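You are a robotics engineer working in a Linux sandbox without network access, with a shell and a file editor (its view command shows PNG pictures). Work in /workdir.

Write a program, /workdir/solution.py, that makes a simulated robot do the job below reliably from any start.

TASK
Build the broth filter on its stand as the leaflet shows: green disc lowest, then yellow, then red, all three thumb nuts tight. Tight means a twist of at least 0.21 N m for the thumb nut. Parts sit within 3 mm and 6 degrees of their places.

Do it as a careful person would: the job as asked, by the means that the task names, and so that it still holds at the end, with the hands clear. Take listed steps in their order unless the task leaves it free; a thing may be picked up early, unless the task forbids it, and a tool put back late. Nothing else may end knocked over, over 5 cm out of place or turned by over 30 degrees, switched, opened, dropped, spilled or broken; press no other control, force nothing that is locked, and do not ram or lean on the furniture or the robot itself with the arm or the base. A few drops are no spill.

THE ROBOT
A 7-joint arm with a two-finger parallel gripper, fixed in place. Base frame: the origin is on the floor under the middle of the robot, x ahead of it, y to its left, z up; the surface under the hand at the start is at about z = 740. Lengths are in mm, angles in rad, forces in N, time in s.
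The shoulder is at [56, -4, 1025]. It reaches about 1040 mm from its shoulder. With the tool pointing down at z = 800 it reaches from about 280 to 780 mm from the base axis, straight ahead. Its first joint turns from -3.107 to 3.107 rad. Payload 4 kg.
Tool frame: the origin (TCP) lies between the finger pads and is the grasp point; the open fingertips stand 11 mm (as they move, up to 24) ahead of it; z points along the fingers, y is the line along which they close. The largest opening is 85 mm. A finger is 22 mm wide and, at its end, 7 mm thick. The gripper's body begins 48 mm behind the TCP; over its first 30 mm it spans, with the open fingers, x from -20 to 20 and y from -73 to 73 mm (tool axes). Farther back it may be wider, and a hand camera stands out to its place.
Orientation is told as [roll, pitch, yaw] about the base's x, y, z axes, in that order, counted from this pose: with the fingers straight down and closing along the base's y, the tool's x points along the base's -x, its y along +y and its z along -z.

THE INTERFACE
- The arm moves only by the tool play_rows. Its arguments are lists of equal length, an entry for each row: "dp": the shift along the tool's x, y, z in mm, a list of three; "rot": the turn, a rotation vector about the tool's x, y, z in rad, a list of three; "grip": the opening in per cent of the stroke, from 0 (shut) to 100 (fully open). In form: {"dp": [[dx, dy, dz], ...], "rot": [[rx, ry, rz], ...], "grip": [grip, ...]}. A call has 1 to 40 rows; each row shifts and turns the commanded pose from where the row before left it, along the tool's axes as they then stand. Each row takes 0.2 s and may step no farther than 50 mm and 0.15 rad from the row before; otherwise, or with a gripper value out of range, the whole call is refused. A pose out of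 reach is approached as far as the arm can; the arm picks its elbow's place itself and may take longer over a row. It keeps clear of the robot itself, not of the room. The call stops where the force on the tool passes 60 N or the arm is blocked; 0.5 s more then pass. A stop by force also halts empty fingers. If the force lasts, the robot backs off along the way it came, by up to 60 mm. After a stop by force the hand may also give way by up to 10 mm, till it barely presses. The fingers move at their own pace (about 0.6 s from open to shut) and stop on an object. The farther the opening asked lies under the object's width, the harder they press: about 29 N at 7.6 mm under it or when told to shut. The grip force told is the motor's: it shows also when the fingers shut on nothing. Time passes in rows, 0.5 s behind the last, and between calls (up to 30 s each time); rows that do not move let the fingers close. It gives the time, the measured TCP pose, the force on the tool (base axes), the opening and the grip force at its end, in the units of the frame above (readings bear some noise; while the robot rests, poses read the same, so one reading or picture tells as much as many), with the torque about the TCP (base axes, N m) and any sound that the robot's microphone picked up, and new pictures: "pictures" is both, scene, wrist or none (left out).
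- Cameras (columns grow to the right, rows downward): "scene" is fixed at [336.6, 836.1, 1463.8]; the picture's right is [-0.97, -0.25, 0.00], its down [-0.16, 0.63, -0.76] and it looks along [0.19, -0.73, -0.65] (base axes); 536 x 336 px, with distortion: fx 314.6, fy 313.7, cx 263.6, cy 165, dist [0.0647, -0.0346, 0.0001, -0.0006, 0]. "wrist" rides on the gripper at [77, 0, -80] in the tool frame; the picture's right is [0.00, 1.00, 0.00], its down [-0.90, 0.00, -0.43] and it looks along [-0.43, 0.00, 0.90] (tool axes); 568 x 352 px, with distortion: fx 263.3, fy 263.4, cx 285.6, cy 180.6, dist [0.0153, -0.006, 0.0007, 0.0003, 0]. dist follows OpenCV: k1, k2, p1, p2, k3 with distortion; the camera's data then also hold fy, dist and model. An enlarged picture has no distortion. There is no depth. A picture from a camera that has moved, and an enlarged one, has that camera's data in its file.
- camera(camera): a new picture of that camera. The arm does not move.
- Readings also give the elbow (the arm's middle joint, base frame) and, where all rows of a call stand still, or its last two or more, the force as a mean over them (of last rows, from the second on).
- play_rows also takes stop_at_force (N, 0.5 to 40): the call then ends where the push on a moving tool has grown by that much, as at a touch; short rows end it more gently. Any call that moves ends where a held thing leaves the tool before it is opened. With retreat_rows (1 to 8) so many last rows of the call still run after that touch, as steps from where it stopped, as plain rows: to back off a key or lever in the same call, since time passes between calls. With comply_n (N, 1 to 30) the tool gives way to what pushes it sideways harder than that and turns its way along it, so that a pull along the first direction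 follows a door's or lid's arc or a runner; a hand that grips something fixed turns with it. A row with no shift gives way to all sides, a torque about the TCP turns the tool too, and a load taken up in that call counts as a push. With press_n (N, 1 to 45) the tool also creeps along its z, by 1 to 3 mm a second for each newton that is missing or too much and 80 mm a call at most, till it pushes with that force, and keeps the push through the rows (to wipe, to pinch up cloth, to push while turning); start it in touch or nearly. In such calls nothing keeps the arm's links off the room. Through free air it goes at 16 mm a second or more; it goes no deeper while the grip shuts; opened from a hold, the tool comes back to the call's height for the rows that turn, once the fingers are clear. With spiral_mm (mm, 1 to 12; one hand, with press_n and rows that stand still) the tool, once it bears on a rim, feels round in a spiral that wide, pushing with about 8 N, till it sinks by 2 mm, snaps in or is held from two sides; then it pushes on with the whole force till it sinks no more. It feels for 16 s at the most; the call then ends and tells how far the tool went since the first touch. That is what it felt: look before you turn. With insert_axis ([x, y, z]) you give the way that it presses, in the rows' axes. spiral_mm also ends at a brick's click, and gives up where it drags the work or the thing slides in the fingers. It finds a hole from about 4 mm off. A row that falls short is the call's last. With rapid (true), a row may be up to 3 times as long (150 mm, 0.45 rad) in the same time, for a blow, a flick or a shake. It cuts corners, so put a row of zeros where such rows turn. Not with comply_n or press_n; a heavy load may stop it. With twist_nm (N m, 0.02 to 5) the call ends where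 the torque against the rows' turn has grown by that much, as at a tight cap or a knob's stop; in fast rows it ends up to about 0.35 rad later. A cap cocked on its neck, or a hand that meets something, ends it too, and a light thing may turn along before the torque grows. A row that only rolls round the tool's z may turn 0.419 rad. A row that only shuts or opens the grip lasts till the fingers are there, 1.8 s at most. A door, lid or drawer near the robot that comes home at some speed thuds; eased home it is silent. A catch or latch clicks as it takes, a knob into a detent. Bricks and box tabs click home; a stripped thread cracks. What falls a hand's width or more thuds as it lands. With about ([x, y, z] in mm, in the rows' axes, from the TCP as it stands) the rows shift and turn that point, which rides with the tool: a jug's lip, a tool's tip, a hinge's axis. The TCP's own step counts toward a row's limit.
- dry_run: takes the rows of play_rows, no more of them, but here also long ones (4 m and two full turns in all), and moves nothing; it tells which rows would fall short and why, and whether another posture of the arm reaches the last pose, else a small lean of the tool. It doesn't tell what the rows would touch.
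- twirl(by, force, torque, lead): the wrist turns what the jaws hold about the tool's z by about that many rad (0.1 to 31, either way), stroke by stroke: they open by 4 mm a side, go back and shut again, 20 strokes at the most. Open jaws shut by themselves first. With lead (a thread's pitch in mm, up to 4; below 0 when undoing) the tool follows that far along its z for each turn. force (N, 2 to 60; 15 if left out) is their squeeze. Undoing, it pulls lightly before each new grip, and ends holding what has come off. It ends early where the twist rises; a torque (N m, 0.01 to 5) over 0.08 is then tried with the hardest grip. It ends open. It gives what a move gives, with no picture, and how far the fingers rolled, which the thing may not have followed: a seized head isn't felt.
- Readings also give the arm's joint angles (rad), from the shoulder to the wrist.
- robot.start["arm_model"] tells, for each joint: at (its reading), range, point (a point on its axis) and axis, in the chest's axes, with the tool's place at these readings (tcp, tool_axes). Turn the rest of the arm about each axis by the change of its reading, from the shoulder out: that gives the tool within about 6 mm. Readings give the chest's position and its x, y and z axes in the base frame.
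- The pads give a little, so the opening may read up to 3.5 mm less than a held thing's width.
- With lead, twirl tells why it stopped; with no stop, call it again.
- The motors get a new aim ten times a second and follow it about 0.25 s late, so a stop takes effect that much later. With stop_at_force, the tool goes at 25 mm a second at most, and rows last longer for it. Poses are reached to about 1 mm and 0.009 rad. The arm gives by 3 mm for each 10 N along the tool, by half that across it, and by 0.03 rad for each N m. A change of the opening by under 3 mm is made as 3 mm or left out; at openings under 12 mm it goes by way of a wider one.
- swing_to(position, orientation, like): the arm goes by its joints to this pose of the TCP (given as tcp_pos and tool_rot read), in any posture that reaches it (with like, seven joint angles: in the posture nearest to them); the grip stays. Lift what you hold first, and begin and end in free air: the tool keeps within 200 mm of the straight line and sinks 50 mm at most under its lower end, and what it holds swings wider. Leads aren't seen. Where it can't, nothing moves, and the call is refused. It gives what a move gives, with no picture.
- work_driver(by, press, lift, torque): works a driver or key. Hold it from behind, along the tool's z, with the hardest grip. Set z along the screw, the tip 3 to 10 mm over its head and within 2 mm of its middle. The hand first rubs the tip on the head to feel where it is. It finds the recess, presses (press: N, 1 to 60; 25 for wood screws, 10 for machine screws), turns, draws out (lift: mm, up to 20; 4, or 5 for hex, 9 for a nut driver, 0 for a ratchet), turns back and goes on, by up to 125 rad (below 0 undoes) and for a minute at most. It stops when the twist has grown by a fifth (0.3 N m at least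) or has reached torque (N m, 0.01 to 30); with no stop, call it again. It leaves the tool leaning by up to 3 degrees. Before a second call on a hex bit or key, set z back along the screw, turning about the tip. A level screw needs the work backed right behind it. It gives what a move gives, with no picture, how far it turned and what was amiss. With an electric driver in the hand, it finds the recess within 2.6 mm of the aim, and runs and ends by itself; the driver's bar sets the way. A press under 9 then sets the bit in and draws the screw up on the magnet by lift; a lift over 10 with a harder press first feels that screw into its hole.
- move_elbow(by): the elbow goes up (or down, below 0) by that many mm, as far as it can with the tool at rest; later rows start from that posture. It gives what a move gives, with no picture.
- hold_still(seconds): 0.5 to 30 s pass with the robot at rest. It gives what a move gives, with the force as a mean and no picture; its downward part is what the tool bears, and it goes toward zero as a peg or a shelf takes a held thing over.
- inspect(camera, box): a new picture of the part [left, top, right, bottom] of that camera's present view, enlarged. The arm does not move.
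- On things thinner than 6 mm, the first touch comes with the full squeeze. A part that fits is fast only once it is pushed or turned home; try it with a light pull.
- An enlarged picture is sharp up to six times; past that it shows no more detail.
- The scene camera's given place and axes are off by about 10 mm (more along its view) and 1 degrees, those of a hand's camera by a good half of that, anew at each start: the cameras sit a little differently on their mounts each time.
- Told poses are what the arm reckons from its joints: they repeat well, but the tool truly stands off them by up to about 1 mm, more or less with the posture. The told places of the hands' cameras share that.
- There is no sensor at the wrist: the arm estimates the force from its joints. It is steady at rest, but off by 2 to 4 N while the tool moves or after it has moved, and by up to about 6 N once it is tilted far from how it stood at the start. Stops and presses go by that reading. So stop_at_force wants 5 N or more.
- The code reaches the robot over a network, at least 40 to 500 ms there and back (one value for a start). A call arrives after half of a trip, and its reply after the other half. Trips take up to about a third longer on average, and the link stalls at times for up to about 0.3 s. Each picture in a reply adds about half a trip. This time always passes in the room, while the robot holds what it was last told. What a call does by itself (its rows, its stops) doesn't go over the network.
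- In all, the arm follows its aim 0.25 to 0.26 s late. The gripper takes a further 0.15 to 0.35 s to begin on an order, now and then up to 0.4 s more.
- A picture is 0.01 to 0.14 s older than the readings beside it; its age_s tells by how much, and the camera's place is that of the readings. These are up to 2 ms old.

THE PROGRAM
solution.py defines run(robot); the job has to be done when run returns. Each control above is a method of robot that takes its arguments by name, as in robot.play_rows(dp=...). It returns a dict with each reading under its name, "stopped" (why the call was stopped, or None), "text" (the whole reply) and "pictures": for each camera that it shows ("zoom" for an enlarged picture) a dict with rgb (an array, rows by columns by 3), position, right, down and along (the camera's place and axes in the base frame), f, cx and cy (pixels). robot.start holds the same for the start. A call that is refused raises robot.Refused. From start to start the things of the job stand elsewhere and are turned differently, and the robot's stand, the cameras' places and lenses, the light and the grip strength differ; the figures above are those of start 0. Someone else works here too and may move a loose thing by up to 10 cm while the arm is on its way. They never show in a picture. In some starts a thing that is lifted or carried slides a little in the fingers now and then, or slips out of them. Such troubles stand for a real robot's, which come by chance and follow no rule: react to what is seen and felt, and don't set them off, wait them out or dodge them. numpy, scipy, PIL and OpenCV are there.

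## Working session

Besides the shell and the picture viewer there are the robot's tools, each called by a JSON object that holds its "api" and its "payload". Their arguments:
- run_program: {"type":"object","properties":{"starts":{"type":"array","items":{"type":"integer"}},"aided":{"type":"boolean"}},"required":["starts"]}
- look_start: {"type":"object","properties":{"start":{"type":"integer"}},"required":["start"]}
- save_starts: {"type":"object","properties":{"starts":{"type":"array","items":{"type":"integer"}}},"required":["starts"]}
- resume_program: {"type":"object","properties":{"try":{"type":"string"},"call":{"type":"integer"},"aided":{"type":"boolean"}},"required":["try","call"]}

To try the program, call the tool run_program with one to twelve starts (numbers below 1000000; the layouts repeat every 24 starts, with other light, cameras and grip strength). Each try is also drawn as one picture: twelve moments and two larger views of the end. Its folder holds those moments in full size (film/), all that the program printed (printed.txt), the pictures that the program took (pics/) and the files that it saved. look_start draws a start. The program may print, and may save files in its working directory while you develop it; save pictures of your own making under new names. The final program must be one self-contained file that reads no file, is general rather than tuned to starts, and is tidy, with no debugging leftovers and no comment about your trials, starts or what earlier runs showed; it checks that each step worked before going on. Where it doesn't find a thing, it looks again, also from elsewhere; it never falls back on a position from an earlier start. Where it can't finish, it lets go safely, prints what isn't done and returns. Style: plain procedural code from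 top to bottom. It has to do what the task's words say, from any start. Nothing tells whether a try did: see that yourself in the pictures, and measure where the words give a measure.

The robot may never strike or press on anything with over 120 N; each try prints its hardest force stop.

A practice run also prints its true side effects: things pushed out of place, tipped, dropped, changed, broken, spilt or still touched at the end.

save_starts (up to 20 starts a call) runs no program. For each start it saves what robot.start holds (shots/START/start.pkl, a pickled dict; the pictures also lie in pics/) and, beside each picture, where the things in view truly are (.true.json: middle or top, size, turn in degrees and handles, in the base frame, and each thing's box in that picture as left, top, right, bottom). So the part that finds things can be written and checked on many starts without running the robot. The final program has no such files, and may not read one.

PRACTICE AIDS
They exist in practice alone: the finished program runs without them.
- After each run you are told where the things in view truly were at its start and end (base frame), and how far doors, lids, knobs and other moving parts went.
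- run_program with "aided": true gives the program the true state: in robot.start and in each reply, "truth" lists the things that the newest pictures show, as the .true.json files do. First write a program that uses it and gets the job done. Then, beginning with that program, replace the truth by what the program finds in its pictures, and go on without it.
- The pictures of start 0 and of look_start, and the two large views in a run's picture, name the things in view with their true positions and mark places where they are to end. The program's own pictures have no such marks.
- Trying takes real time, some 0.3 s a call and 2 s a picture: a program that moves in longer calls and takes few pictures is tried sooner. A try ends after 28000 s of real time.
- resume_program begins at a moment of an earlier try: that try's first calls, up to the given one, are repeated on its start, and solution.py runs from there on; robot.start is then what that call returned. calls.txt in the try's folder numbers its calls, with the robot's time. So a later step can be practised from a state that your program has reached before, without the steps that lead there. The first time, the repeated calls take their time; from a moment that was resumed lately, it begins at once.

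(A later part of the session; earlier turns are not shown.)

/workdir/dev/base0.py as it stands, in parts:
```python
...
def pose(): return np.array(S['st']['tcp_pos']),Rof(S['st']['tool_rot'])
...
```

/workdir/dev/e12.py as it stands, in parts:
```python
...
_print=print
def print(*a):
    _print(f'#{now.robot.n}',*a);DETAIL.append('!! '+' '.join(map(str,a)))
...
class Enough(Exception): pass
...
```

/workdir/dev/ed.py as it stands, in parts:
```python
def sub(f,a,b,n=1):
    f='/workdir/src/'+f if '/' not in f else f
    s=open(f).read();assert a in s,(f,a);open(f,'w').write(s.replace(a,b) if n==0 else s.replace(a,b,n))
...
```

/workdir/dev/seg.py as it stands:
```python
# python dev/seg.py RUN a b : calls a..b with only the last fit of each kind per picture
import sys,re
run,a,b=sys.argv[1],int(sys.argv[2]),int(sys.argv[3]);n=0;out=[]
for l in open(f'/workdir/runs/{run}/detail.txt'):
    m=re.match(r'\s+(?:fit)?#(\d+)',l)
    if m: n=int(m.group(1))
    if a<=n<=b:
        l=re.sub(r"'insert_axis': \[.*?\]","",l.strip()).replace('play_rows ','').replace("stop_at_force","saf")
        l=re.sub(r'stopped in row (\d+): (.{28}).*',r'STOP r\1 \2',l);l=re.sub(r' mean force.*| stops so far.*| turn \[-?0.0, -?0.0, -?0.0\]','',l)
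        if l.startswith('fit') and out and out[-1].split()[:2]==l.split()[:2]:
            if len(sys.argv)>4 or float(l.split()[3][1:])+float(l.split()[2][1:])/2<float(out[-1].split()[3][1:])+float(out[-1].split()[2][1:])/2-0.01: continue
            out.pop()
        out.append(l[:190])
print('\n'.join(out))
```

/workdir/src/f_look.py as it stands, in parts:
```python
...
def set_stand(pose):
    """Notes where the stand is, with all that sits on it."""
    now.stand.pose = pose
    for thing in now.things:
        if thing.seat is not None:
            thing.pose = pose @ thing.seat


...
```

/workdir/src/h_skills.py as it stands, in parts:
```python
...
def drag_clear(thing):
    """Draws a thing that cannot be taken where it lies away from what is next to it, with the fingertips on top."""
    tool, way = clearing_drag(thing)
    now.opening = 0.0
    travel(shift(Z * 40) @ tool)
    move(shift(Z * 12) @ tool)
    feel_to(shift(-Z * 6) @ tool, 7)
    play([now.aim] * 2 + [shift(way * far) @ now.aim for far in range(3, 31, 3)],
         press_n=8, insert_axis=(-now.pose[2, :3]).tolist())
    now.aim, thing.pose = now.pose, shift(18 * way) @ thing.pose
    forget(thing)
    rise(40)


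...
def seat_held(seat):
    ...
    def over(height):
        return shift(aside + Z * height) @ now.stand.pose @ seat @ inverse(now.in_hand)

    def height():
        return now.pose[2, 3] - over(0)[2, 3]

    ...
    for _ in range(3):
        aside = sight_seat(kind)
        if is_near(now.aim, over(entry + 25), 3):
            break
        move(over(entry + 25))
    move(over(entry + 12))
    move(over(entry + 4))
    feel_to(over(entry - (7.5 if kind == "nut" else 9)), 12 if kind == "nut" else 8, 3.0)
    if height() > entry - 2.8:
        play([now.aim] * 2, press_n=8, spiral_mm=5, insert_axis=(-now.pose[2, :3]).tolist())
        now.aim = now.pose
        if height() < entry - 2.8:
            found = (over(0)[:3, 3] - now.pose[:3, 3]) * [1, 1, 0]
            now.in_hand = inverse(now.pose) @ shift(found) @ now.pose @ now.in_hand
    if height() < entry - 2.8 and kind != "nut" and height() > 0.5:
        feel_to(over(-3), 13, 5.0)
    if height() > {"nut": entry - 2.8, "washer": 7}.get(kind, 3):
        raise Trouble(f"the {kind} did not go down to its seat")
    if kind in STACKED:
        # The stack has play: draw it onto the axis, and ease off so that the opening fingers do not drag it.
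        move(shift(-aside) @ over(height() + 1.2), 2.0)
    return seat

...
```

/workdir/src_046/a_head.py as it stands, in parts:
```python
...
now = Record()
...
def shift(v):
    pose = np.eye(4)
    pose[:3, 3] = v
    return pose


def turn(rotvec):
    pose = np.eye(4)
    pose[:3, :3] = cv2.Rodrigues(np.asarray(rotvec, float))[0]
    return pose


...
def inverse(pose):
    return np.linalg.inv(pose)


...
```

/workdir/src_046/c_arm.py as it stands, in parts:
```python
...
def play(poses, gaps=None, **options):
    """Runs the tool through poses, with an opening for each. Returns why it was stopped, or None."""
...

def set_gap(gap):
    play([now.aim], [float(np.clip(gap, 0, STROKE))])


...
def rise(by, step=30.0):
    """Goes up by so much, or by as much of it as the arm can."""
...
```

```bash
cd /workdir && for d in runs/046_start* runs/043_start*; do awk -v d=${d#runs/} '/^==/{s=$2} /spiral_mm/{match(prev,/p\[[^]]*\] F\[[^]]*\]/);a=substr(prev,RSTART,RLENGTH);match($0,/p\[[^]]*\] F\[[^]]*\]/);print d,s,$1,a,"->",substr($0,RSTART,RLENGTH)} /^   #/{prev=$0}' $d/detail.txt; done; python dev/seg.py 046_start59 528 543 | cut -c1-160;  python dev/seg.py 046_start61 526 534 | cut -c1-160
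```

```text
046_start59 17 #525 p[404.3, 294.4, 1036.6] F[-1.4, -0.8, 11.1] -> p[401.0, 293.8, 1031.1] F[-2.0, 2.3, 8.6]
046_start60 17 #417 p[564.4, -253.6, 1036.8] F[-2.5, 0.4, 7.8] -> p[563.5, -252.6, 1031.5] F[0.1, 0.8, 1.4]
046_start61 17 #434 p[299.4, 342.4, 1036.1] F[-0.6, -0.9, 11.9] -> p[292.8, 345.3, 1030.6] F[-6.9, 1.2, 7.3]
046_start64 18 #507 p[492.4, 362.7, 1036.7] F[-2.1, -2.9, 8.5] -> p[492.5, 361.5, 1031.4] F[1.5, -1.5, 0.9]
046_start65 17 #567 p[438.3, -26.5, 1035.9] F[-3.5, 1.1, 11.0] -> p[436.6, -26.4, 1030.5] F[-0.2, 1.3, 0.2]
046_start66 16 #408 p[276.2, 450.6, 1038.0] F[-0.3, 0.6, 9.3] -> p[275.8, 449.1, 1032.7] F[0.2, 0.0, 2.4]
043_start37 16 #461 p[424.7, 374.8, 1037.5] F[0.5, -1.3, 10.6] -> p[424.6, 373.3, 1032.3] F[1.8, -0.2, 3.3]
043_start39 2 #125 p[447.8, 354.0, 1083.6] F[0.1, -1.1, 3.2] -> p[444.2, 353.5, 1002.9] F[0.3, -0.8, 2.9]
043_start39 17 #766 p[335.5, 440.8, 1039.0] F[0.9, -2.9, 9.8] -> p[334.2, 440.1, 1033.7] F[1.3, -1.5, 3.0]
043_start43 16 #409 p[545.0, 306.5, 1036.8] F[-0.6, -0.8, 8.3] -> p[543.3, 306.1, 1031.7] F[0.0, -0.3, 1.1]
043_start43 17 #449 p[505.5, 428.0, 1036.6] F[2.0, -1.2, 7.3] -> p[509.7, 431.3, 1031.8] F[2.2, 0.5, 0.5]
043_start45 0 #79 p[639.5, 200.2, 1084.9] F[0.2, 0.5, 1.6] -> p[636.2, 197.6, 1004.8] F[-0.5, 0.0, 0.2]
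043_start47 17 #453 p[382.5, 289.3, 1037.3] F[-1.9, -1.7, 12.7] -> p[378.4, 285.5, 1032.0] F[0.8, 0.6, 0.2]
#529 t1232.0 n14  p[405.5, 292.2, 1027.1] F[-0.3, 2.9, 1.1] g35.1 q3=-0.211
fit#530 hopper q0.46 e0.67 at [476.0, 281.8, 965.2] moved [-0.0, 0.0, 0.0]
fit#530 nut q0.57 e0.59 at [400.7, 293.5, 1001.7] moved [-0.0, -0.0, -0.0]
#531 t1234.2 n1  p[403.1, 290.5, 1023.0] F[1.8, -0.4, 0.9] g34.8 q3=-0.211
#532 t1242.1 n27  p[400.8, 295.0, 1023.0] F[0.0, 5.2, -0.1] g27.2 q3=0.106
#533 t1253.4 n36  p[400.4, 295.2, 1023.0] F[-2.7, 3.0, 2.4] g27.6 q3=0.096
#534 t1264.1 n36  p[400.7, 293.4, 1023.5] F[-1.9, 2.5, 1.3] g27.6 q3=0.087
#535 t1274.8 n36  p[400.7, 293.3, 1023.8] F[-1.6, 4.2, 2.0] g26.8 q3=0.082
#536 t1285.8 n36  p[400.6, 293.3, 1024.2] F[-1.7, 3.6, 2.4] g27.6 q3=0.077
#537 t1296.2 n36  p[400.5, 293.4, 1023.9] F[-1.3, 3.2, 1.1] g27.9 q3=0.073
#538 t1307.3 n36  p[400.6, 293.1, 1025.1] F[-0.4, 3.4, 0.4] g27.2 q3=0.07
#539 t1317.9 n36  p[400.5, 293.2, 1025.0] F[-0.4, 3.6, 2.3] g27.6 q3=0.068
#540 t1319.8 n1  p[400.4, 293.2, 1025.0] F[2.0, 0.2, 2.2] g35.5 q3=0.068
#542 t1324.0 n14  p[403.0, 290.5, 1025.0] F[1.1, 0.9, 2.1] g35.5 q3=-0.257
fit#543 hopper q0.46 e0.62 at [475.6, 281.4, 965.1] moved [-0.0, -0.0, 0.0] turn [0.0, -0.0, 0.1]
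fit#543 nut q0.55 e0.59 at [400.2, 292.8, 996.3] moved [-0.0, -0.0, -0.1]
#526 t1192.7 n14  p[281.9, 341.5, 1025.7] F[-5.0, 1.1, 0.7] g27.2 q3=-0.204
#527 t1199.8 n27  p[283.9, 342.0, 1025.7] F[-1.8, 1.1, 1.0] g27.2 q3=0.079
#528 t1203.6 n10  p[283.9, 342.5, 1026.4] F[0.1, 1.7, 0.2] g27.5 q3=-0.161
#529 t1205.8 n8 {'twist_nm': 0.3} p[283.8, 342.0, 1026.1] F[-1.8, -4.9, 1.3] g27.5 q3=0.098
#530 t1207.4 n1  p[284.4, 342.7, 1026.2] F[0.2, -0.8, 0.2] g35.5 q3=0.098
#531 t1208.2 n1  p[283.8, 342.7, 1052.1] F[1.1, 0.0, 1.1] g35.5 q3=0.098
#532 t1212.7 n19  p[374.2, 247.2, 1048.1] F[0.1, -0.6, 0.6] g35.5 q3=-0.115
#534 t1216.2 n14  p[374.1, 247.9, 1048.3] F[1.0, -0.4, 0.0] g35.5 q3=-0.335
```

```bash
cd /workdir && python - <<'E'
exec(open('dev/ed.py').read())
h='h_skills.py'
sub('c_arm.py','''def set_gap(gap):''','''def press_through(poses, force, **options):
    """Runs the tool through poses while it pushes straight down with a force."""
    play(poses, press_n=force, insert_axis=(-now.pose[2, :3]).tolist(), **options)
    now.aim = shift(-Z * 0.3 * max(0, now.force[2] - 2)) @ now.pose


def set_gap(gap):''')
sub(h,'''    play([now.aim] * 2 + [shift(way * far) @ now.aim for far in range(3, 31, 3)],
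         press_n=8, insert_axis=(-now.pose[2, :3]).tolist())
    now.aim, thing.pose = now.pose, shift(18 * way) @ thing.pose
''','''    press_through([now.aim] * 2 + [shift(way * far) @ now.aim for far in range(3, 31, 3)], 8)
    thing.pose = shift(18 * way) @ thing.pose
''')
sub(h,'''    if height() > entry - 2.8:
        play([now.aim] * 2, press_n=8, spiral_mm=5, insert_axis=(-now.pose[2, :3]).tolist())
        now.aim = now.pose
        if height() < entry - 2.8:
            found = (over(0)[:3, 3] - now.pose[:3, 3]) * [1, 1, 0]
            now.in_hand = inverse(now.pose) @ shift(found) @ now.pose @ now.in_hand
''','''    if height() > entry - 2.8 and kind == "nut":
        # Turned to and fro under a push, a nut lets its chamfer draw it onto the rod.
        axis = now.pose @ now.in_hand
        press_through([axis @ turn(-Z * angle) @ inverse(axis) @ now.aim for angle in (0.15, 0.3, 0.15, 0) * 2], 16)
    if height() > entry - 2.8:
        press_through([now.aim] * 2, 8, spiral_mm=5)
        if height() < entry - 2.8:
            set_stand(shift((now.pose[:3, 3] - over(0)[:3, 3]) * [1, 1, 0]) @ now.stand.pose)
''')
E
cat > dev/e14.py <<'E'
# nut entry with deliberate offsets: try, lift, try again
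_ss=sight_seat
OFFS=[]
def sight_seat(kind):
    a=_ss(kind);return a+(OFFS[0] if OFFS else 0)
_sh2=seat_held
def seat_held(seat):
    global OFFS
    for r,ang in ((1.3,0),(1.3,2),(1.3,4),(1.9,1),(1.9,3),(1.9,5),(2.8,0.5)):
        OFFS=[np.array([r*np.cos(ang),r*np.sin(ang),0])];n0=len(DETAIL);s0=now.stand.pose[:2,3].copy()
        try: _sh2(seat)
        except Trouble as e: print(e)
        L=[l for l in DETAIL[n0:] if 'press_n' in l or "'stop_at_force': 12" in l]
        _print(r,s0.round(1),' | '.join(('S' if 'spiral' in l else 'T' if 'press_n' in l else 'f')+l[l.index(' p['):l.index(' g')] for l in L))
        rise(25,10.)
    OFFS=[];raise Enough()
E
cat dev/e12.py dev/e14.py > /tmp/e.py; ./mk.sh /tmp/e.py 'RESUME="046_start61";LAST=17;DROPS=0'
```

```text
2487 solution.py
```

{"api": "resume_program", "payload": {"try": "046_start61", "call": 419, "aided": true}}

```text
start 61: the program ran to its end; ended at 891 s after 45 calls; force stops 0; side effects: none; picture: runs/050_start61/film.png
truly, at the start (base frame, mm): filter stand middle [381.0, 331.0, 874.0], turned -45.0 degrees; steel beaker middle [247.0, 413.0, 781.0], turned 149.0 degrees; funnel plate middle [477.0, 109.0, 753.0], turned -47.0 degrees; seal ring middle [261.0, 242.0, 749.0], turned -140.0 degrees; fine filter disc middle [379.0, 536.0, 753.0], turned -46.0 degrees; seal ring middle [174.0, 501.0, 749.0], turned -33.0 degrees; medium filter disc middle [103.0, 420.0, 753.0], turned -53.0 degrees; seal ring middle [17.0, 521.0, 749.0], turned -154.0 degrees; coarse filter disc middle [417.0, 674.0, 753.0], turned 149.0 degrees; seal ring middle [310.0, 617.0, 749.0], turned -60.0 degrees; filter hopper middle [577.0, 256.0, 769.0], turned -147.0 degrees; long sleeve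 middle [634.0, -21.0, 794.0], turned -45.0 degrees; thick washer middle [365.0, 80.0, 744.0], turned 42.0 degrees; long sleeve middle [672.0, 18.0, 794.0], turned -45.0 degrees; thick washer middle [572.0, -28.0, 744.0], turned -108.0 degrees; long sleeve middle [711.0, 57.0, 794.0], turned -45.0 degrees
truly, at the end (base frame, mm): filter stand middle [381.0, 331.0, 874.0], turned -46.0 degrees; steel beaker middle [371.0, 321.0, 799.0], turned -177.0 degrees; funnel plate middle [353.0, 326.0, 862.0], turned 74.0 degrees; seal ring middle [371.0, 321.0, 876.0], turned -98.0 degrees; seal ring middle [371.0, 321.0, 905.0], turned -78.0 degrees; medium filter disc middle [371.0, 321.0, 920.0], turned -29.0 degrees; seal ring middle [372.0, 321.0, 934.0], turned -179.0 degrees; coarse filter disc middle [372.0, 321.0, 949.0], turned 154.0 degrees; seal ring middle [372.0, 321.0, 963.0], turned -53.0 degrees; filter hopper middle [376.0, 302.0, 994.0], turned -166.0 degrees; long sleeve middle [425.0, 373.0, 806.0], turned 139.0 degrees; thick washer middle [425.0, 374.0, 991.0], turned 64.0 degrees; long sleeve middle [298.0, 342.0, 806.0], turned -125.0 degrees; thick washer middle [389.0, 247.0, 991.0], turned -56.0 degrees; long sleeve middle [388.0, 246.0, 807.0], turned 168.0 degrees; thick washer middle [298.0, 341.0, 991.0], turned -163.0 degrees
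resume ['046_start61', 419] 0.3
1.3 [370.6 321. ] f p[301.3, 342.6, 1037.6] F[-0.1, 0.4, 0.9] | f p[301.0, 342.7, 1037.6] F[0.2, 0.3, 0.4] | T p[302.5, 343.9, 1037.1] F[0.0, -1.0, 15.6] | S p[297.9, 342.3, 1031.4] F[1.0, 2.8, 0.8]
1.3 [367.8 320.5] f p[298.8, 343.0, 1036.8] F[-2.5, -1.2, 10.6] | T p[298.8, 342.9, 1030.4] F[-1.4, -3.2, 15.8]
1.3 [369.9 321. ] f p[299.1, 342.8, 1030.2] F[-3.3, -2.1, 4.3]
#452 the nut cannot be seated as it is held
1.9 [370. 321.] 
#453 the nut cannot be seated as it is held
1.9 [370. 321.] 
#454 the nut cannot be seated as it is held
1.9 [370. 321.] 
#455 the nut cannot be seated as it is held
2.8 [370. 321.] 
#456 ENOUGH
#464 cpu 7 calls 46
```

```bash
cd /workdir && ls && wc -l src/*.py && ls runs | tail -15
```

```text
build.sh
dev
final_044.py
mk.sh
mont.py
pics
runs
shots
solution.py
src
src_043
src_046
start0
   109 src/a_head.py
   105 src/b_parts.py
   328 src/c_arm.py
   285 src/d_see.py
   396 src/e_find.py
   290 src/f_look.py
   213 src/g_grasp.py
   327 src/h_skills.py
   118 src/i_nuts.py
   173 src/z_run.py
  2344 total
045_start56
046_start57
046_start58
046_start59
046_start60
046_start61
046_start62
046_start63
046_start64
046_start65
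046_start66
047_start60
048_start60
049_start60
050_start61
```

```bash
cd /workdir && python dev/seg.py 050_start61 419 470 | cut -c1-220 | head -120; cat dev/e14.py
```

```text
#420 t826.4 n24  p[656.8, -53.8, 818.7] F[0.3, 0.5, 1.4] g39.5 q3=-0.187
fit#421 nut q0.45 e0.55 at [657.3, -53.7, 740.0] moved [-0.1, -0.0, 0.0]
#422 t827.9 n3  p[657.2, -54.5, 786.6] F[-1.3, -0.1, 0.1] g39.5 q3=-0.185
fit#423 nut q0.44 e0.57 at [657.2, -53.6, 740.0] moved [-0.1, 0.0, 0.0]
#424 t829.8 n5 {'saf': 9} p[657.2, -54.2, 769.7] F[0.9, 0.1, 1.4] g39.5 q3=-0.183
#425 t831.0 n1  p[657.2, -54.2, 769.7] F[0.9, 0.0, 1.6] g27.2 q3=-0.183
#426 t832.3 n4  p[656.9, -54.2, 805.3] F[-0.7, -0.9, 0.5] g27.2 q3=-0.194
fit#427 nut q0.52 e0.48 at [656.1, -54.5, 775.4] moved [0.1, -0.0, -0.0] turn [-0.2, -0.2, 0.0]
#428 t837.4 n17  p[504.9, 187.5, 824.7] F[0.3, 0.0, 0.3] g27.2 q3=0.208
#429 t841.4 n15  p[298.5, 341.5, 1062.8] F[-0.5, -1.4, 1.6] g27.2 q3=0.133
fit#430 nut q0.51 e0.58 at [296.5, 341.2, 1031.6] moved [0.0, 0.1, 0.0] turn [0.2, 0.2, -0.0]
fit#430 rods q0.59 e0.55 at [370.9, 321.4, 740.0] moved [0.3, 0.4, 0.0]
#431 t843.0 n1  p[300.7, 342.5, 1063.0] F[-1.2, -0.3, 1.0] g27.2 q3=0.133
fit#432 nut q0.49 e0.62 at [298.8, 341.6, 1032.3] moved [0.0, -0.1, -0.0]
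fit#432 rods q0.59 e0.54 at [370.9, 320.9, 740.0] moved [0.0, -0.0, 0.0]
#433 t844.5 n1  p[301.4, 342.7, 1049.9] F[0.4, 0.5, -0.1] g27.2 q3=0.131
#434 t845.3 n1  p[301.2, 342.7, 1042.2] F[0.1, 0.4, -0.3] g27.2 q3=0.129
#435 t847.1 n5 {'saf': 12} p[301.3, 342.6, 1037.6] F[-0.1, 0.4, 0.9] g27.2 q3=0.126 STOP r5 the force on the tool change
#436 t848.7 n4 {'saf': 12} p[301.0, 342.7, 1037.6] F[0.2, 0.3, 0.4] g27.2 q3=0.122 STOP r4 the force on the tool change
#437 t851.1 n8 {'press_n': 16, } p[302.5, 343.9, 1037.1] F[0.0, -1.0, 15.6] g27.2 q3=0.101
#438 t856.4 n2 {'press_n': 8, , 'spiral_mm': 5} p[297.9, 342.3, 1031.4] F[1.0, 2.8, 0.8] g26.8 q3=0.093
#439 t857.8 n4  p[298.0, 342.3, 1056.5] F[0.0, 0.7, -0.9] g26.8 q3=0.091
#440 t858.6 n1  p[296.3, 342.2, 1063.5] F[0.4, 0.0, -1.0] g26.8 q3=0.089
fit#441 nut q0.51 e0.61 at [294.3, 341.8, 1033.2] moved [0.1, 0.1, 0.0] turn [0.2, 0.2, 0.0]
fit#441 rods q0.67 e0.55 at [369.9, 321.0, 740.0] moved [0.1, -0.0, 0.0]
#442 t860.2 n1  p[298.6, 342.7, 1050.9] F[0.7, 0.9, -0.1] g26.8 q3=0.089
#443 t860.9 n1  p[298.7, 343.4, 1042.9] F[0.9, 0.3, 1.5] g26.8 q3=0.087
#444 t862.5 n5 {'saf': 12} p[298.8, 343.0, 1036.8] F[-2.5, -1.2, 10.6] g26.8 q3=0.086
#445 t864.9 n8 {'press_n': 16, } p[298.8, 342.9, 1030.4] F[-1.4, -3.2, 15.8] g27.5 q3=0.066
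#446 t866.2 n4  p[298.4, 343.2, 1047.5] F[0.0, 0.6, -1.0] g27.5 q3=0.063
#447 t867.1 n1  p[298.5, 343.5, 1059.8] F[-0.9, 1.0, -1.1] g27.5 q3=0.061
fit#448 nut q0.55 e0.63 at [295.0, 341.8, 1030.0] moved [0.3, 0.2, 0.3] turn [0.3, 0.3, 0.0]
fit#448 rods q0.66 e0.54 at [370.0, 321.0, 740.0] moved [0.1, -0.1, 0.0]
#449 t868.5 n1  p[300.0, 342.2, 1049.6] F[0.3, 0.0, 0.8] g27.5 q3=0.061
#450 t869.3 n1  p[300.2, 342.2, 1041.3] F[-0.4, 0.0, 0.6] g27.5 q3=0.059
#451 t870.9 n5 {'saf': 12} p[299.1, 342.8, 1030.2] F[-3.3, -2.1, 4.3] g27.5 q3=0.058
#452 t872.4 n4  p[300.0, 342.3, 1055.8] F[-1.4, -0.5, -2.2] g27.5 q3=0.056
!! the nut cannot be seated as it is held
#453 t873.8 n4  p[299.7, 341.9, 1080.9] F[0.1, 1.1, -1.5] g27.5 q3=0.054
!! the nut cannot be seated as it is held
#454 t875.2 n4  p[299.2, 342.8, 1105.3] F[0.2, -0.1, -0.7] g27.5 q3=0.052
!! the nut cannot be seated as it is held
#455 t876.6 n4  p[299.7, 342.6, 1130.0] F[1.6, -0.2, -1.0] g27.5 q3=0.051
!! the nut cannot be seated as it is held
#456 t878.0 n4  p[299.8, 342.4, 1155.5] F[-1.4, 0.9, -0.1] g27.5 q3=0.049
!! ENOUGH
#457 t878.8 n1  p[299.6, 342.4, 1175.8] F[1.1, 2.3, 0.0] g27.5 q3=0.049
#458 t881.9 n12  p[212.7, 490.3, 809.1] F[0.2, 0.3, 0.2] g27.5 q3=-0.016
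fit#459 nut q0.50 e0.66 at [210.5, 488.7, 780.7] moved [-0.1, -0.1, -0.1]
#460 t883.5 n1  p[212.7, 492.1, 799.9] F[-0.6, 0.6, 0.2] g27.5 q3=-0.014
#461 t885.8 n8 {'saf': 7} p[213.0, 491.8, 768.8] F[0.1, -0.6, 1.6] g27.5 q3=-0.019
#462 t887.2 n1  p[213.0, 491.8, 768.7] F[0.0, -0.6, 1.7] g40.5 q3=-0.019
#463 t888.4 n3  p[213.2, 492.4, 803.0] F[1.7, 0.4, -2.0] g40.5 q3=-0.021
#464 t891.2 n11  p[187.6, 411.0, 1139.8] F[-0.6, 1.1, 3.7] g40.5 q3=-0.145
!! cpu 7 calls 46
# nut entry with deliberate offsets: try, lift, try again
_ss=sight_seat
OFFS=[]
def sight_seat(kind):
    a=_ss(kind);return a+(OFFS[0] if OFFS else 0)
_sh2=seat_held
def seat_held(seat):
    global OFFS
    for r,ang in ((1.3,0),(1.3,2),(1.3,4),(1.9,1),(1.9,3),(1.9,5),(2.8,0.5)):
        OFFS=[np.array([r*np.cos(ang),r*np.sin(ang),0])];n0=len(DETAIL);s0=now.stand.pose[:2,3].copy()
        try: _sh2(seat)
        except Trouble as e: print(e)
        L=[l for l in DETAIL[n0:] if 'press_n' in l or "'stop_at_force': 12" in l]
        _print(r,s0.round(1),' | '.join(('S' if 'spiral' in l else 'T' if 'press_n' in l else 'f')+l[l.index(' p['):l.index(' g')] for l in L))
        rise(25,10.)
    OFFS=[];raise Enough()
```

```bash
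cd /workdir && cat src/g_grasp.py
```

```text
# ---------------------------------------------------------------- choosing grasps

def grip(width, opening, tip, waist, offset=0.0, roll=0.0, pitch=0.0):
    """How a part is taken: the heights on it of the fingertips and of the pinch, and for a wall its radius."""
    return Record(width=width, opening=opening, snug=opening if offset else min(opening, width + 9),
                  tip=tip, waist=waist, offset=offset, roll=roll, pitch=pitch)


GRIPS = {"sleeve": grip(18, 40, 50, 60, pitch=-0.7), "beaker": grip(64, 82, 60, 60), "funnel": grip(72, 85, 13, 19),
         "green": grip(72, 85, 12, 15), "yellow": grip(72, 85, 12, 15), "red": grip(72, 85, 12, 15),
         "ring": grip(83, 85, 6, 12), "hopper": grip(5, 22, 37, 46, offset=35.1, roll=0.245),
         "washer": grip(22, 33, 0.5, 4), "nut": grip(28, 40, 6.5, 10.5)}
BY_WALL = grip(6.5, 22, 11.6, 13, offset=38.2)
BY_EAR, EAR_HEIGHTS = grip(23, 38, 0, 0), {"funnel": 5.5, "hopper": 16.5}
SWIVEL = 0.83
ON_RODS = {"sleeve": 0.0, "washer": 0.0, "nut": 0.0, "funnel": 0.0, "hopper": 11.0}


def grasp_of(kind, hold, side=1, lean=0.0):
    """The tool's pose in a part's frame, with the camera toward the part's x and the pads centred on the part."""
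    pitch = hold.pitch + lean
    slope, bite = abs(np.tan(pitch)) + 1e-6, min(15, 0.6 * (SHAPES[kind].height - hold.tip))
    from_corner = (min(bite / slope, 22 / np.cos(pitch) - bite * slope) - bite * slope) / 2
    tip = [np.sign(pitch) * (11 * np.cos(pitch) - from_corner), side * hold.offset, hold.tip + 11 * abs(np.sin(pitch))]
    return shift(tip) @ turn(-X * side * hold.roll) @ hand_axes(0, pitch) @ shift(-Z * tip_reach(hold.width))


def way_in(thing, hold, grasp):
    """The tool's poses up to a grasp. Round a part that all but fills the jaws, one finger goes first and nudges it."""
    tool = thing.pose @ grasp
    if hold.opening > hold.width + 4:
        return [tool]
    across, up, level = tool[:3, 1], thing.pose[:3, 2], SHAPES[thing.kind].height - 4.5
    pivot = apply(thing.pose, Z * level) + across * hold.width / 2
    entered = shift(up * (level - hold.tip - 1)) @ tool
    rolled = shift(pivot) @ turn(0.09 * np.cross(up, across)) @ shift(-pivot) @ entered
    return [shift(2.5 * across + 8 * up) @ rolled, shift(2.5 * across) @ rolled, shift(-2.5 * across) @ rolled,
            shift(-3 * across) @ entered, shift(-2 * across) @ tool]


def hand_cost(poses, gap, points):
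    """How ill the hand fits at some poses: out of reach, near things, or out toward a wall."""
    cost = 0.0
    for pose in poses:
        q = posture(pose, 265)
        if q is None or apply(pose, hand_corners(gap))[:, 2].min() < TABLE:
            return np.inf
        room = clearance(pose, gap, points, q)
        if room < 1.5:
            return np.inf
        cost = max(cost, max(0, 18 - room) ** 2 / 25 + max(0, overhang(pose, gap) - 25) ** 2 / 70
                   + 0.15 * q[6] ** 2 + 0.5 * q[4] ** 2 + 20 * max(0, 0.45 - q[3]))
    return cost


def entry_height(kind, seat):
    """How far over its seat a part begins to bear on the rods or on what lies under it."""
    return ROD_TOP - ON_RODS[kind] - seat[2, 3] if kind in ON_RODS else 6.0 if kind == "beaker" else 7.5


def wrench_heading(seat):
    """The hand's heading at a nut's rod that keeps both fingers as far from the hopper as can be."""
    heading = heading_of(now.stand.pose) + np.arctan2(seat[1, 3], seat[0, 3])
    return heading if np.cos(heading - azimuth_of((now.stand.pose @ seat)[:3, 3])) > 0 else heading + np.pi


def best_seating(kind, hold, seat, in_hand, points):
    """The cost of seating a part that is held so, and the seat turned as suits the hand best."""
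    spins = np.radians(np.arange(0, 360, 120 if kind in EARED else 10))
    entry, options = entry_height(kind, seat), []
    heights = (0, entry / 2, entry + 25)
    if kind == "nut":
        spins = [wrench_heading(seat) + SWIVEL - heading_of(now.stand.pose @ seat @ inverse(in_hand))]
        heights = (entry, entry + 25)
    for spin in spins:
        pose = now.stand.pose @ seat @ turn(Z * spin) @ inverse(in_hand)
        way = [shift(Z * up) @ pose for up in heights]
        options.append((hand_cost(way, hold.opening, points), seat @ turn(Z * spin)))
    return min(options, key=lambda option: option[0])


def choose_grasp(thing, seat):
    """The best tool pose in an upright thing's frame, or None, its grip, and whether it serves to seat the thing."""
    kind, points, picks = thing.kind, obstacles([thing]), []
    for hold in [GRIPS[kind]] + [BY_WALL] * (kind == "ring"):
        for lean, side, spin in product((0, 0.14, -0.14, 0.28, -0.28, 0.45, -0.45, 0.62, -0.62),
                                        (1, -1) if hold.offset else (1,), range(0, 360, 10)):
            grasp = turn(Z * np.radians(spin)) @ grasp_of(kind, hold, side, lean)
            way = way_in(thing, hold, grasp)[::-1][::3] + [shift(Z * 45) @ thing.pose @ grasp]
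            cost = hand_cost(way, hold.opening, points) + 14 * abs(lean) + 20 * (hold is BY_WALL)
            cost += sum(8 for tried in thing.tried if is_near(grasp, tried, 40))
            if cost < np.inf:
                picks.append((cost, grasp, hold, (lean, side, spin % 120 if kind in EARED else 0, hold.width)))
    if not picks:
        return None, None, False
    picks.sort(key=lambda pick: pick[0])
    best, seatings = (picks[0][0] + 14, *picks[0][1:3], False), {}
    for cost, grasp, hold, manner in picks:
        if cost < best[0] and abs(manner[0]) <= (0 if kind == "nut" else 0.3):
            if manner not in seatings:
                seatings[manner] = best_seating(kind, hold, seat, inverse(grasp), points)[0]
            if cost + seatings[manner] < best[0]:
                best = (cost + seatings[manner], grasp, hold, True)
    return best[1:]


def body_pinches(thing):
    """Ways to pinch a tilted thing where it is pinched when upright, as (cost, tool's pose, thing's pose, grip)."""
    kind, over = thing.kind, tilt_of(thing.pose) > 2.8
    hold = BY_WALL if kind == "ring" else GRIPS[kind]
    poses = [thing.pose] + [flipped(kind, thing.pose)] * int(kind in SYMMETRIC and tilt_of(thing.pose) > 1.2)
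    waists = [SHAPES[kind].height - hold.waist if over and hold.waist > 30 else hold.waist] + [74] * (kind == "sleeve")
    for pose, waist in product(poses, waists):
        axis = pose[:3, 2]
        for heading in np.arctan2(axis[1], axis[0]) + np.arange(0, 2 * np.pi, np.pi / 8 if over else np.pi):
            for pitch, side in product(np.arange(-1.05, 1.1, 0.15), (1, -1) if hold.offset else (0,)):
                axes = shift(apply(pose, Z * waist)) @ hand_axes(heading, pitch)
                lean = np.arccos(np.clip(-axes[:3, 2] @ axis, -1, 1))
                for depth, aside in product((8, 5, 2.5, 1, -0.5), (0, 4, -4, 7, -7)):
                    cost = (6 * pitch ** 2 + 6 * min(lean, 1) ** 2 + 25 * max(0, lean - 0.8) + 50 / (depth + 2) ** 2
                            + aside ** 2 / 16 + 0.2 * (waist - waists[0]))
                    yield cost, axes @ shift([aside, side * hold.offset, depth - tip_reach(hold.width)]), pose, hold


def ear_pinches(thing):
    """Ways to pinch a tilted thing by an ear, from which it will hang, in the same form."""
    for rod, lean, side, depth in product(RODS, np.arange(0, 3.3, 0.1), (1, -1), (9, 6, 3.5)):
        axes = hand_axes(np.arctan2(-side * rod[1], -side * rod[0]), side * lean)
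        tool = thing.pose @ shift(rod + Z * EAR_HEIGHTS[thing.kind]) @ axes @ shift(Z * (depth - tip_reach(BY_EAR.width)))
        slant = np.pi - tilt_of(tool)
        if slant < 1.15:
            cost = 12 + 6 * slant ** 2 + 5 * lean + 60 * max(0, lean - 2) + 80 / depth ** 2 + 20 * abs(tool[2, 1])
            yield cost, tool, thing.pose, BY_EAR


def righting_grasp(thing):
    """The best tool pose, in the frame of a thing that does not stand upright, for setting it upright, or None.

    The grip that goes with it comes second.
    """
    own, points, picks = apply(thing.pose, SHAPES[thing.kind].cloud), obstacles([thing]), []
    if thing.kind in EARED:
        picks += ear_pinches(thing)
    if thing.kind not in EARED or tilt_of(thing.pose) < 0.9:
        picks += body_pinches(thing)
    best = (np.inf, None, thing.pose, None)
    for cost, tool, pose, hold in sorted(picks, key=lambda pick: pick[0]):
        way = [tool @ shift(-Z * back) for back in (0, 12, 30)]
        if cost < best[0] and min(clearance(step, hold.snug, own) for step in way) > 1:
            cost += hand_cost(way, hold.snug, points) + sum(8 for tried in thing.tried if is_near(pose @ tried, tool, 20))
            best = min(best, (cost, tool, pose, hold), key=lambda pick: pick[0])
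    _, tool, thing.pose, hold = best
    return None if tool is None else inverse(thing.pose) @ tool, hold


def clearing_drag(thing):
    """The tool's pose with the shut fingertips on top of a thing, and the way that draws it to where there is more room."""
    own, points, options = apply(thing.pose, SHAPES[thing.kind].cloud), obstacles([thing]), []
    in_the_way = cKDTree(points[points[:, 2] > max(TABLE, own[:, 2].min()) + 5, :2])
    way = max(circle(1, 0, 16), key=lambda way: np.sqrt(np.minimum(in_the_way.query((own + 18 * way)[:, :2])[0], 35)).mean())
    for share, heading, pitch in product((0.5, 0.3, 0.7, 0.15, 0.85), np.arange(16) * np.pi / 8, (0, 0.25, -0.25, 0.5, -0.5)):
        spot = np.r_[apply(thing.pose, Z * share * SHAPES[thing.kind].height)[:2], own[:, 2].max()]
        axes = hand_axes(heading, pitch)
        tool = shift(spot) @ axes @ shift([8 * np.sign(pitch), 0, -tip_reach(0)])
        cost = hand_cost([shift(Z * 40) @ tool, tool, shift(15 * way) @ tool, shift(30 * way) @ tool], 0, points)
        options.append((cost + 10 * abs(pitch) + 8 * abs(share - 0.5) - 2 * abs(axes[:3, 0] @ way), tool))
    cost, tool = min(options, key=lambda option: option[0])
    if cost == np.inf:
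        raise Trouble(f"the {thing.kind} cannot be reached as it lies")
    return tool, way


def putting_down(place):
    """The tool's pose that puts the held thing on a place of the table, as nearly upright as the hand allows."""
    kind, points, options = now.held.kind, obstacles(), []
    others = cKDTree(points)
    for spin in np.radians(np.arange(0, 360, 15)):
        upright = turn(Z * spin) @ inverse(now.in_hand)
        lean = np.pi - tilt_of(upright)
        for allowed in {min(lean, most) for most in (0.6, 0.8, 0.95, 1.1, 1.25, 1.4)}:
            pose = turn(unit(np.cross(upright[:3, 2], -Z)) * (lean - allowed)) @ upright
            part = pose @ now.in_hand
            pose = rested(kind, shift(place[:3, 3] - middle_of(kind, part)) @ part, TABLE) @ inverse(now.in_hand)
            corners = np.vstack([hand_corners(now.grip.width), hand_corners(now.grip.opening)])
            drop = max(0, TABLE + 0.5 - apply(pose, corners)[:, 2].min())
            pose = shift(Z * drop) @ pose
            cost = hand_cost([pose, shift(Z * 45) @ pose], now.grip.opening, points)
            cost += 8 * allowed ** 2 + 60 * max(0, lean - allowed - 0.9) if now.grip is BY_EAR else 60 * (lean - allowed)
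            cost += 3 * max(0, 15 - others.query(apply(pose, load_points())[::3], distance_upper_bound=15)[0].min())
            options.append((cost + drop + np.linalg.norm(turn_between(now.aim, pose)), pose))
    cost, pose = min(options, key=lambda option: option[0])
    if cost == np.inf:
        raise NoWay(f"the {kind} cannot be put down")
    return pose


def free_places(thing):
    """Poses on the table, among the places where the parts lay, that are clear and easy to reach, best first."""
    here, stand, radius = now.pose[:2, 3], now.stand.pose[:2, 3], min(50, SHAPES[thing.kind].radius)
    grid = np.stack(np.meshgrid(np.arange(-600, 800, 15.0), np.arange(-800, 800, 15.0)), -1).reshape(-1, 2)
    grid = grid[beyond(now.table, grid) < -radius - 20]
    room = cKDTree(obstacles([thing])[:, :2]).query(grid)[0] - radius
    tall = cKDTree(apply(now.stand.pose, RODS)[:, :2]).query(grid)[0]
    span = np.linalg.norm(grid - now.shoulder[:2], axis=1)
    cost = (3 * np.maximum(0, 70 - room) + 20 * np.maximum(0, 15 - room) + np.maximum(0, 170 - tall)
            + np.maximum(0, np.abs(span - 510) - 70) + 0.05 * np.linalg.norm(grid - here, axis=1)
            + 1.2 * np.clip(-unit(grid - stand) @ (here - stand), 0, 150))
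    for _ in range(5):
        best = grid[cost.argmin()]
        cost[np.linalg.norm(grid - best, axis=1) < 60] = np.inf
        yield shift([*best, TABLE])
```

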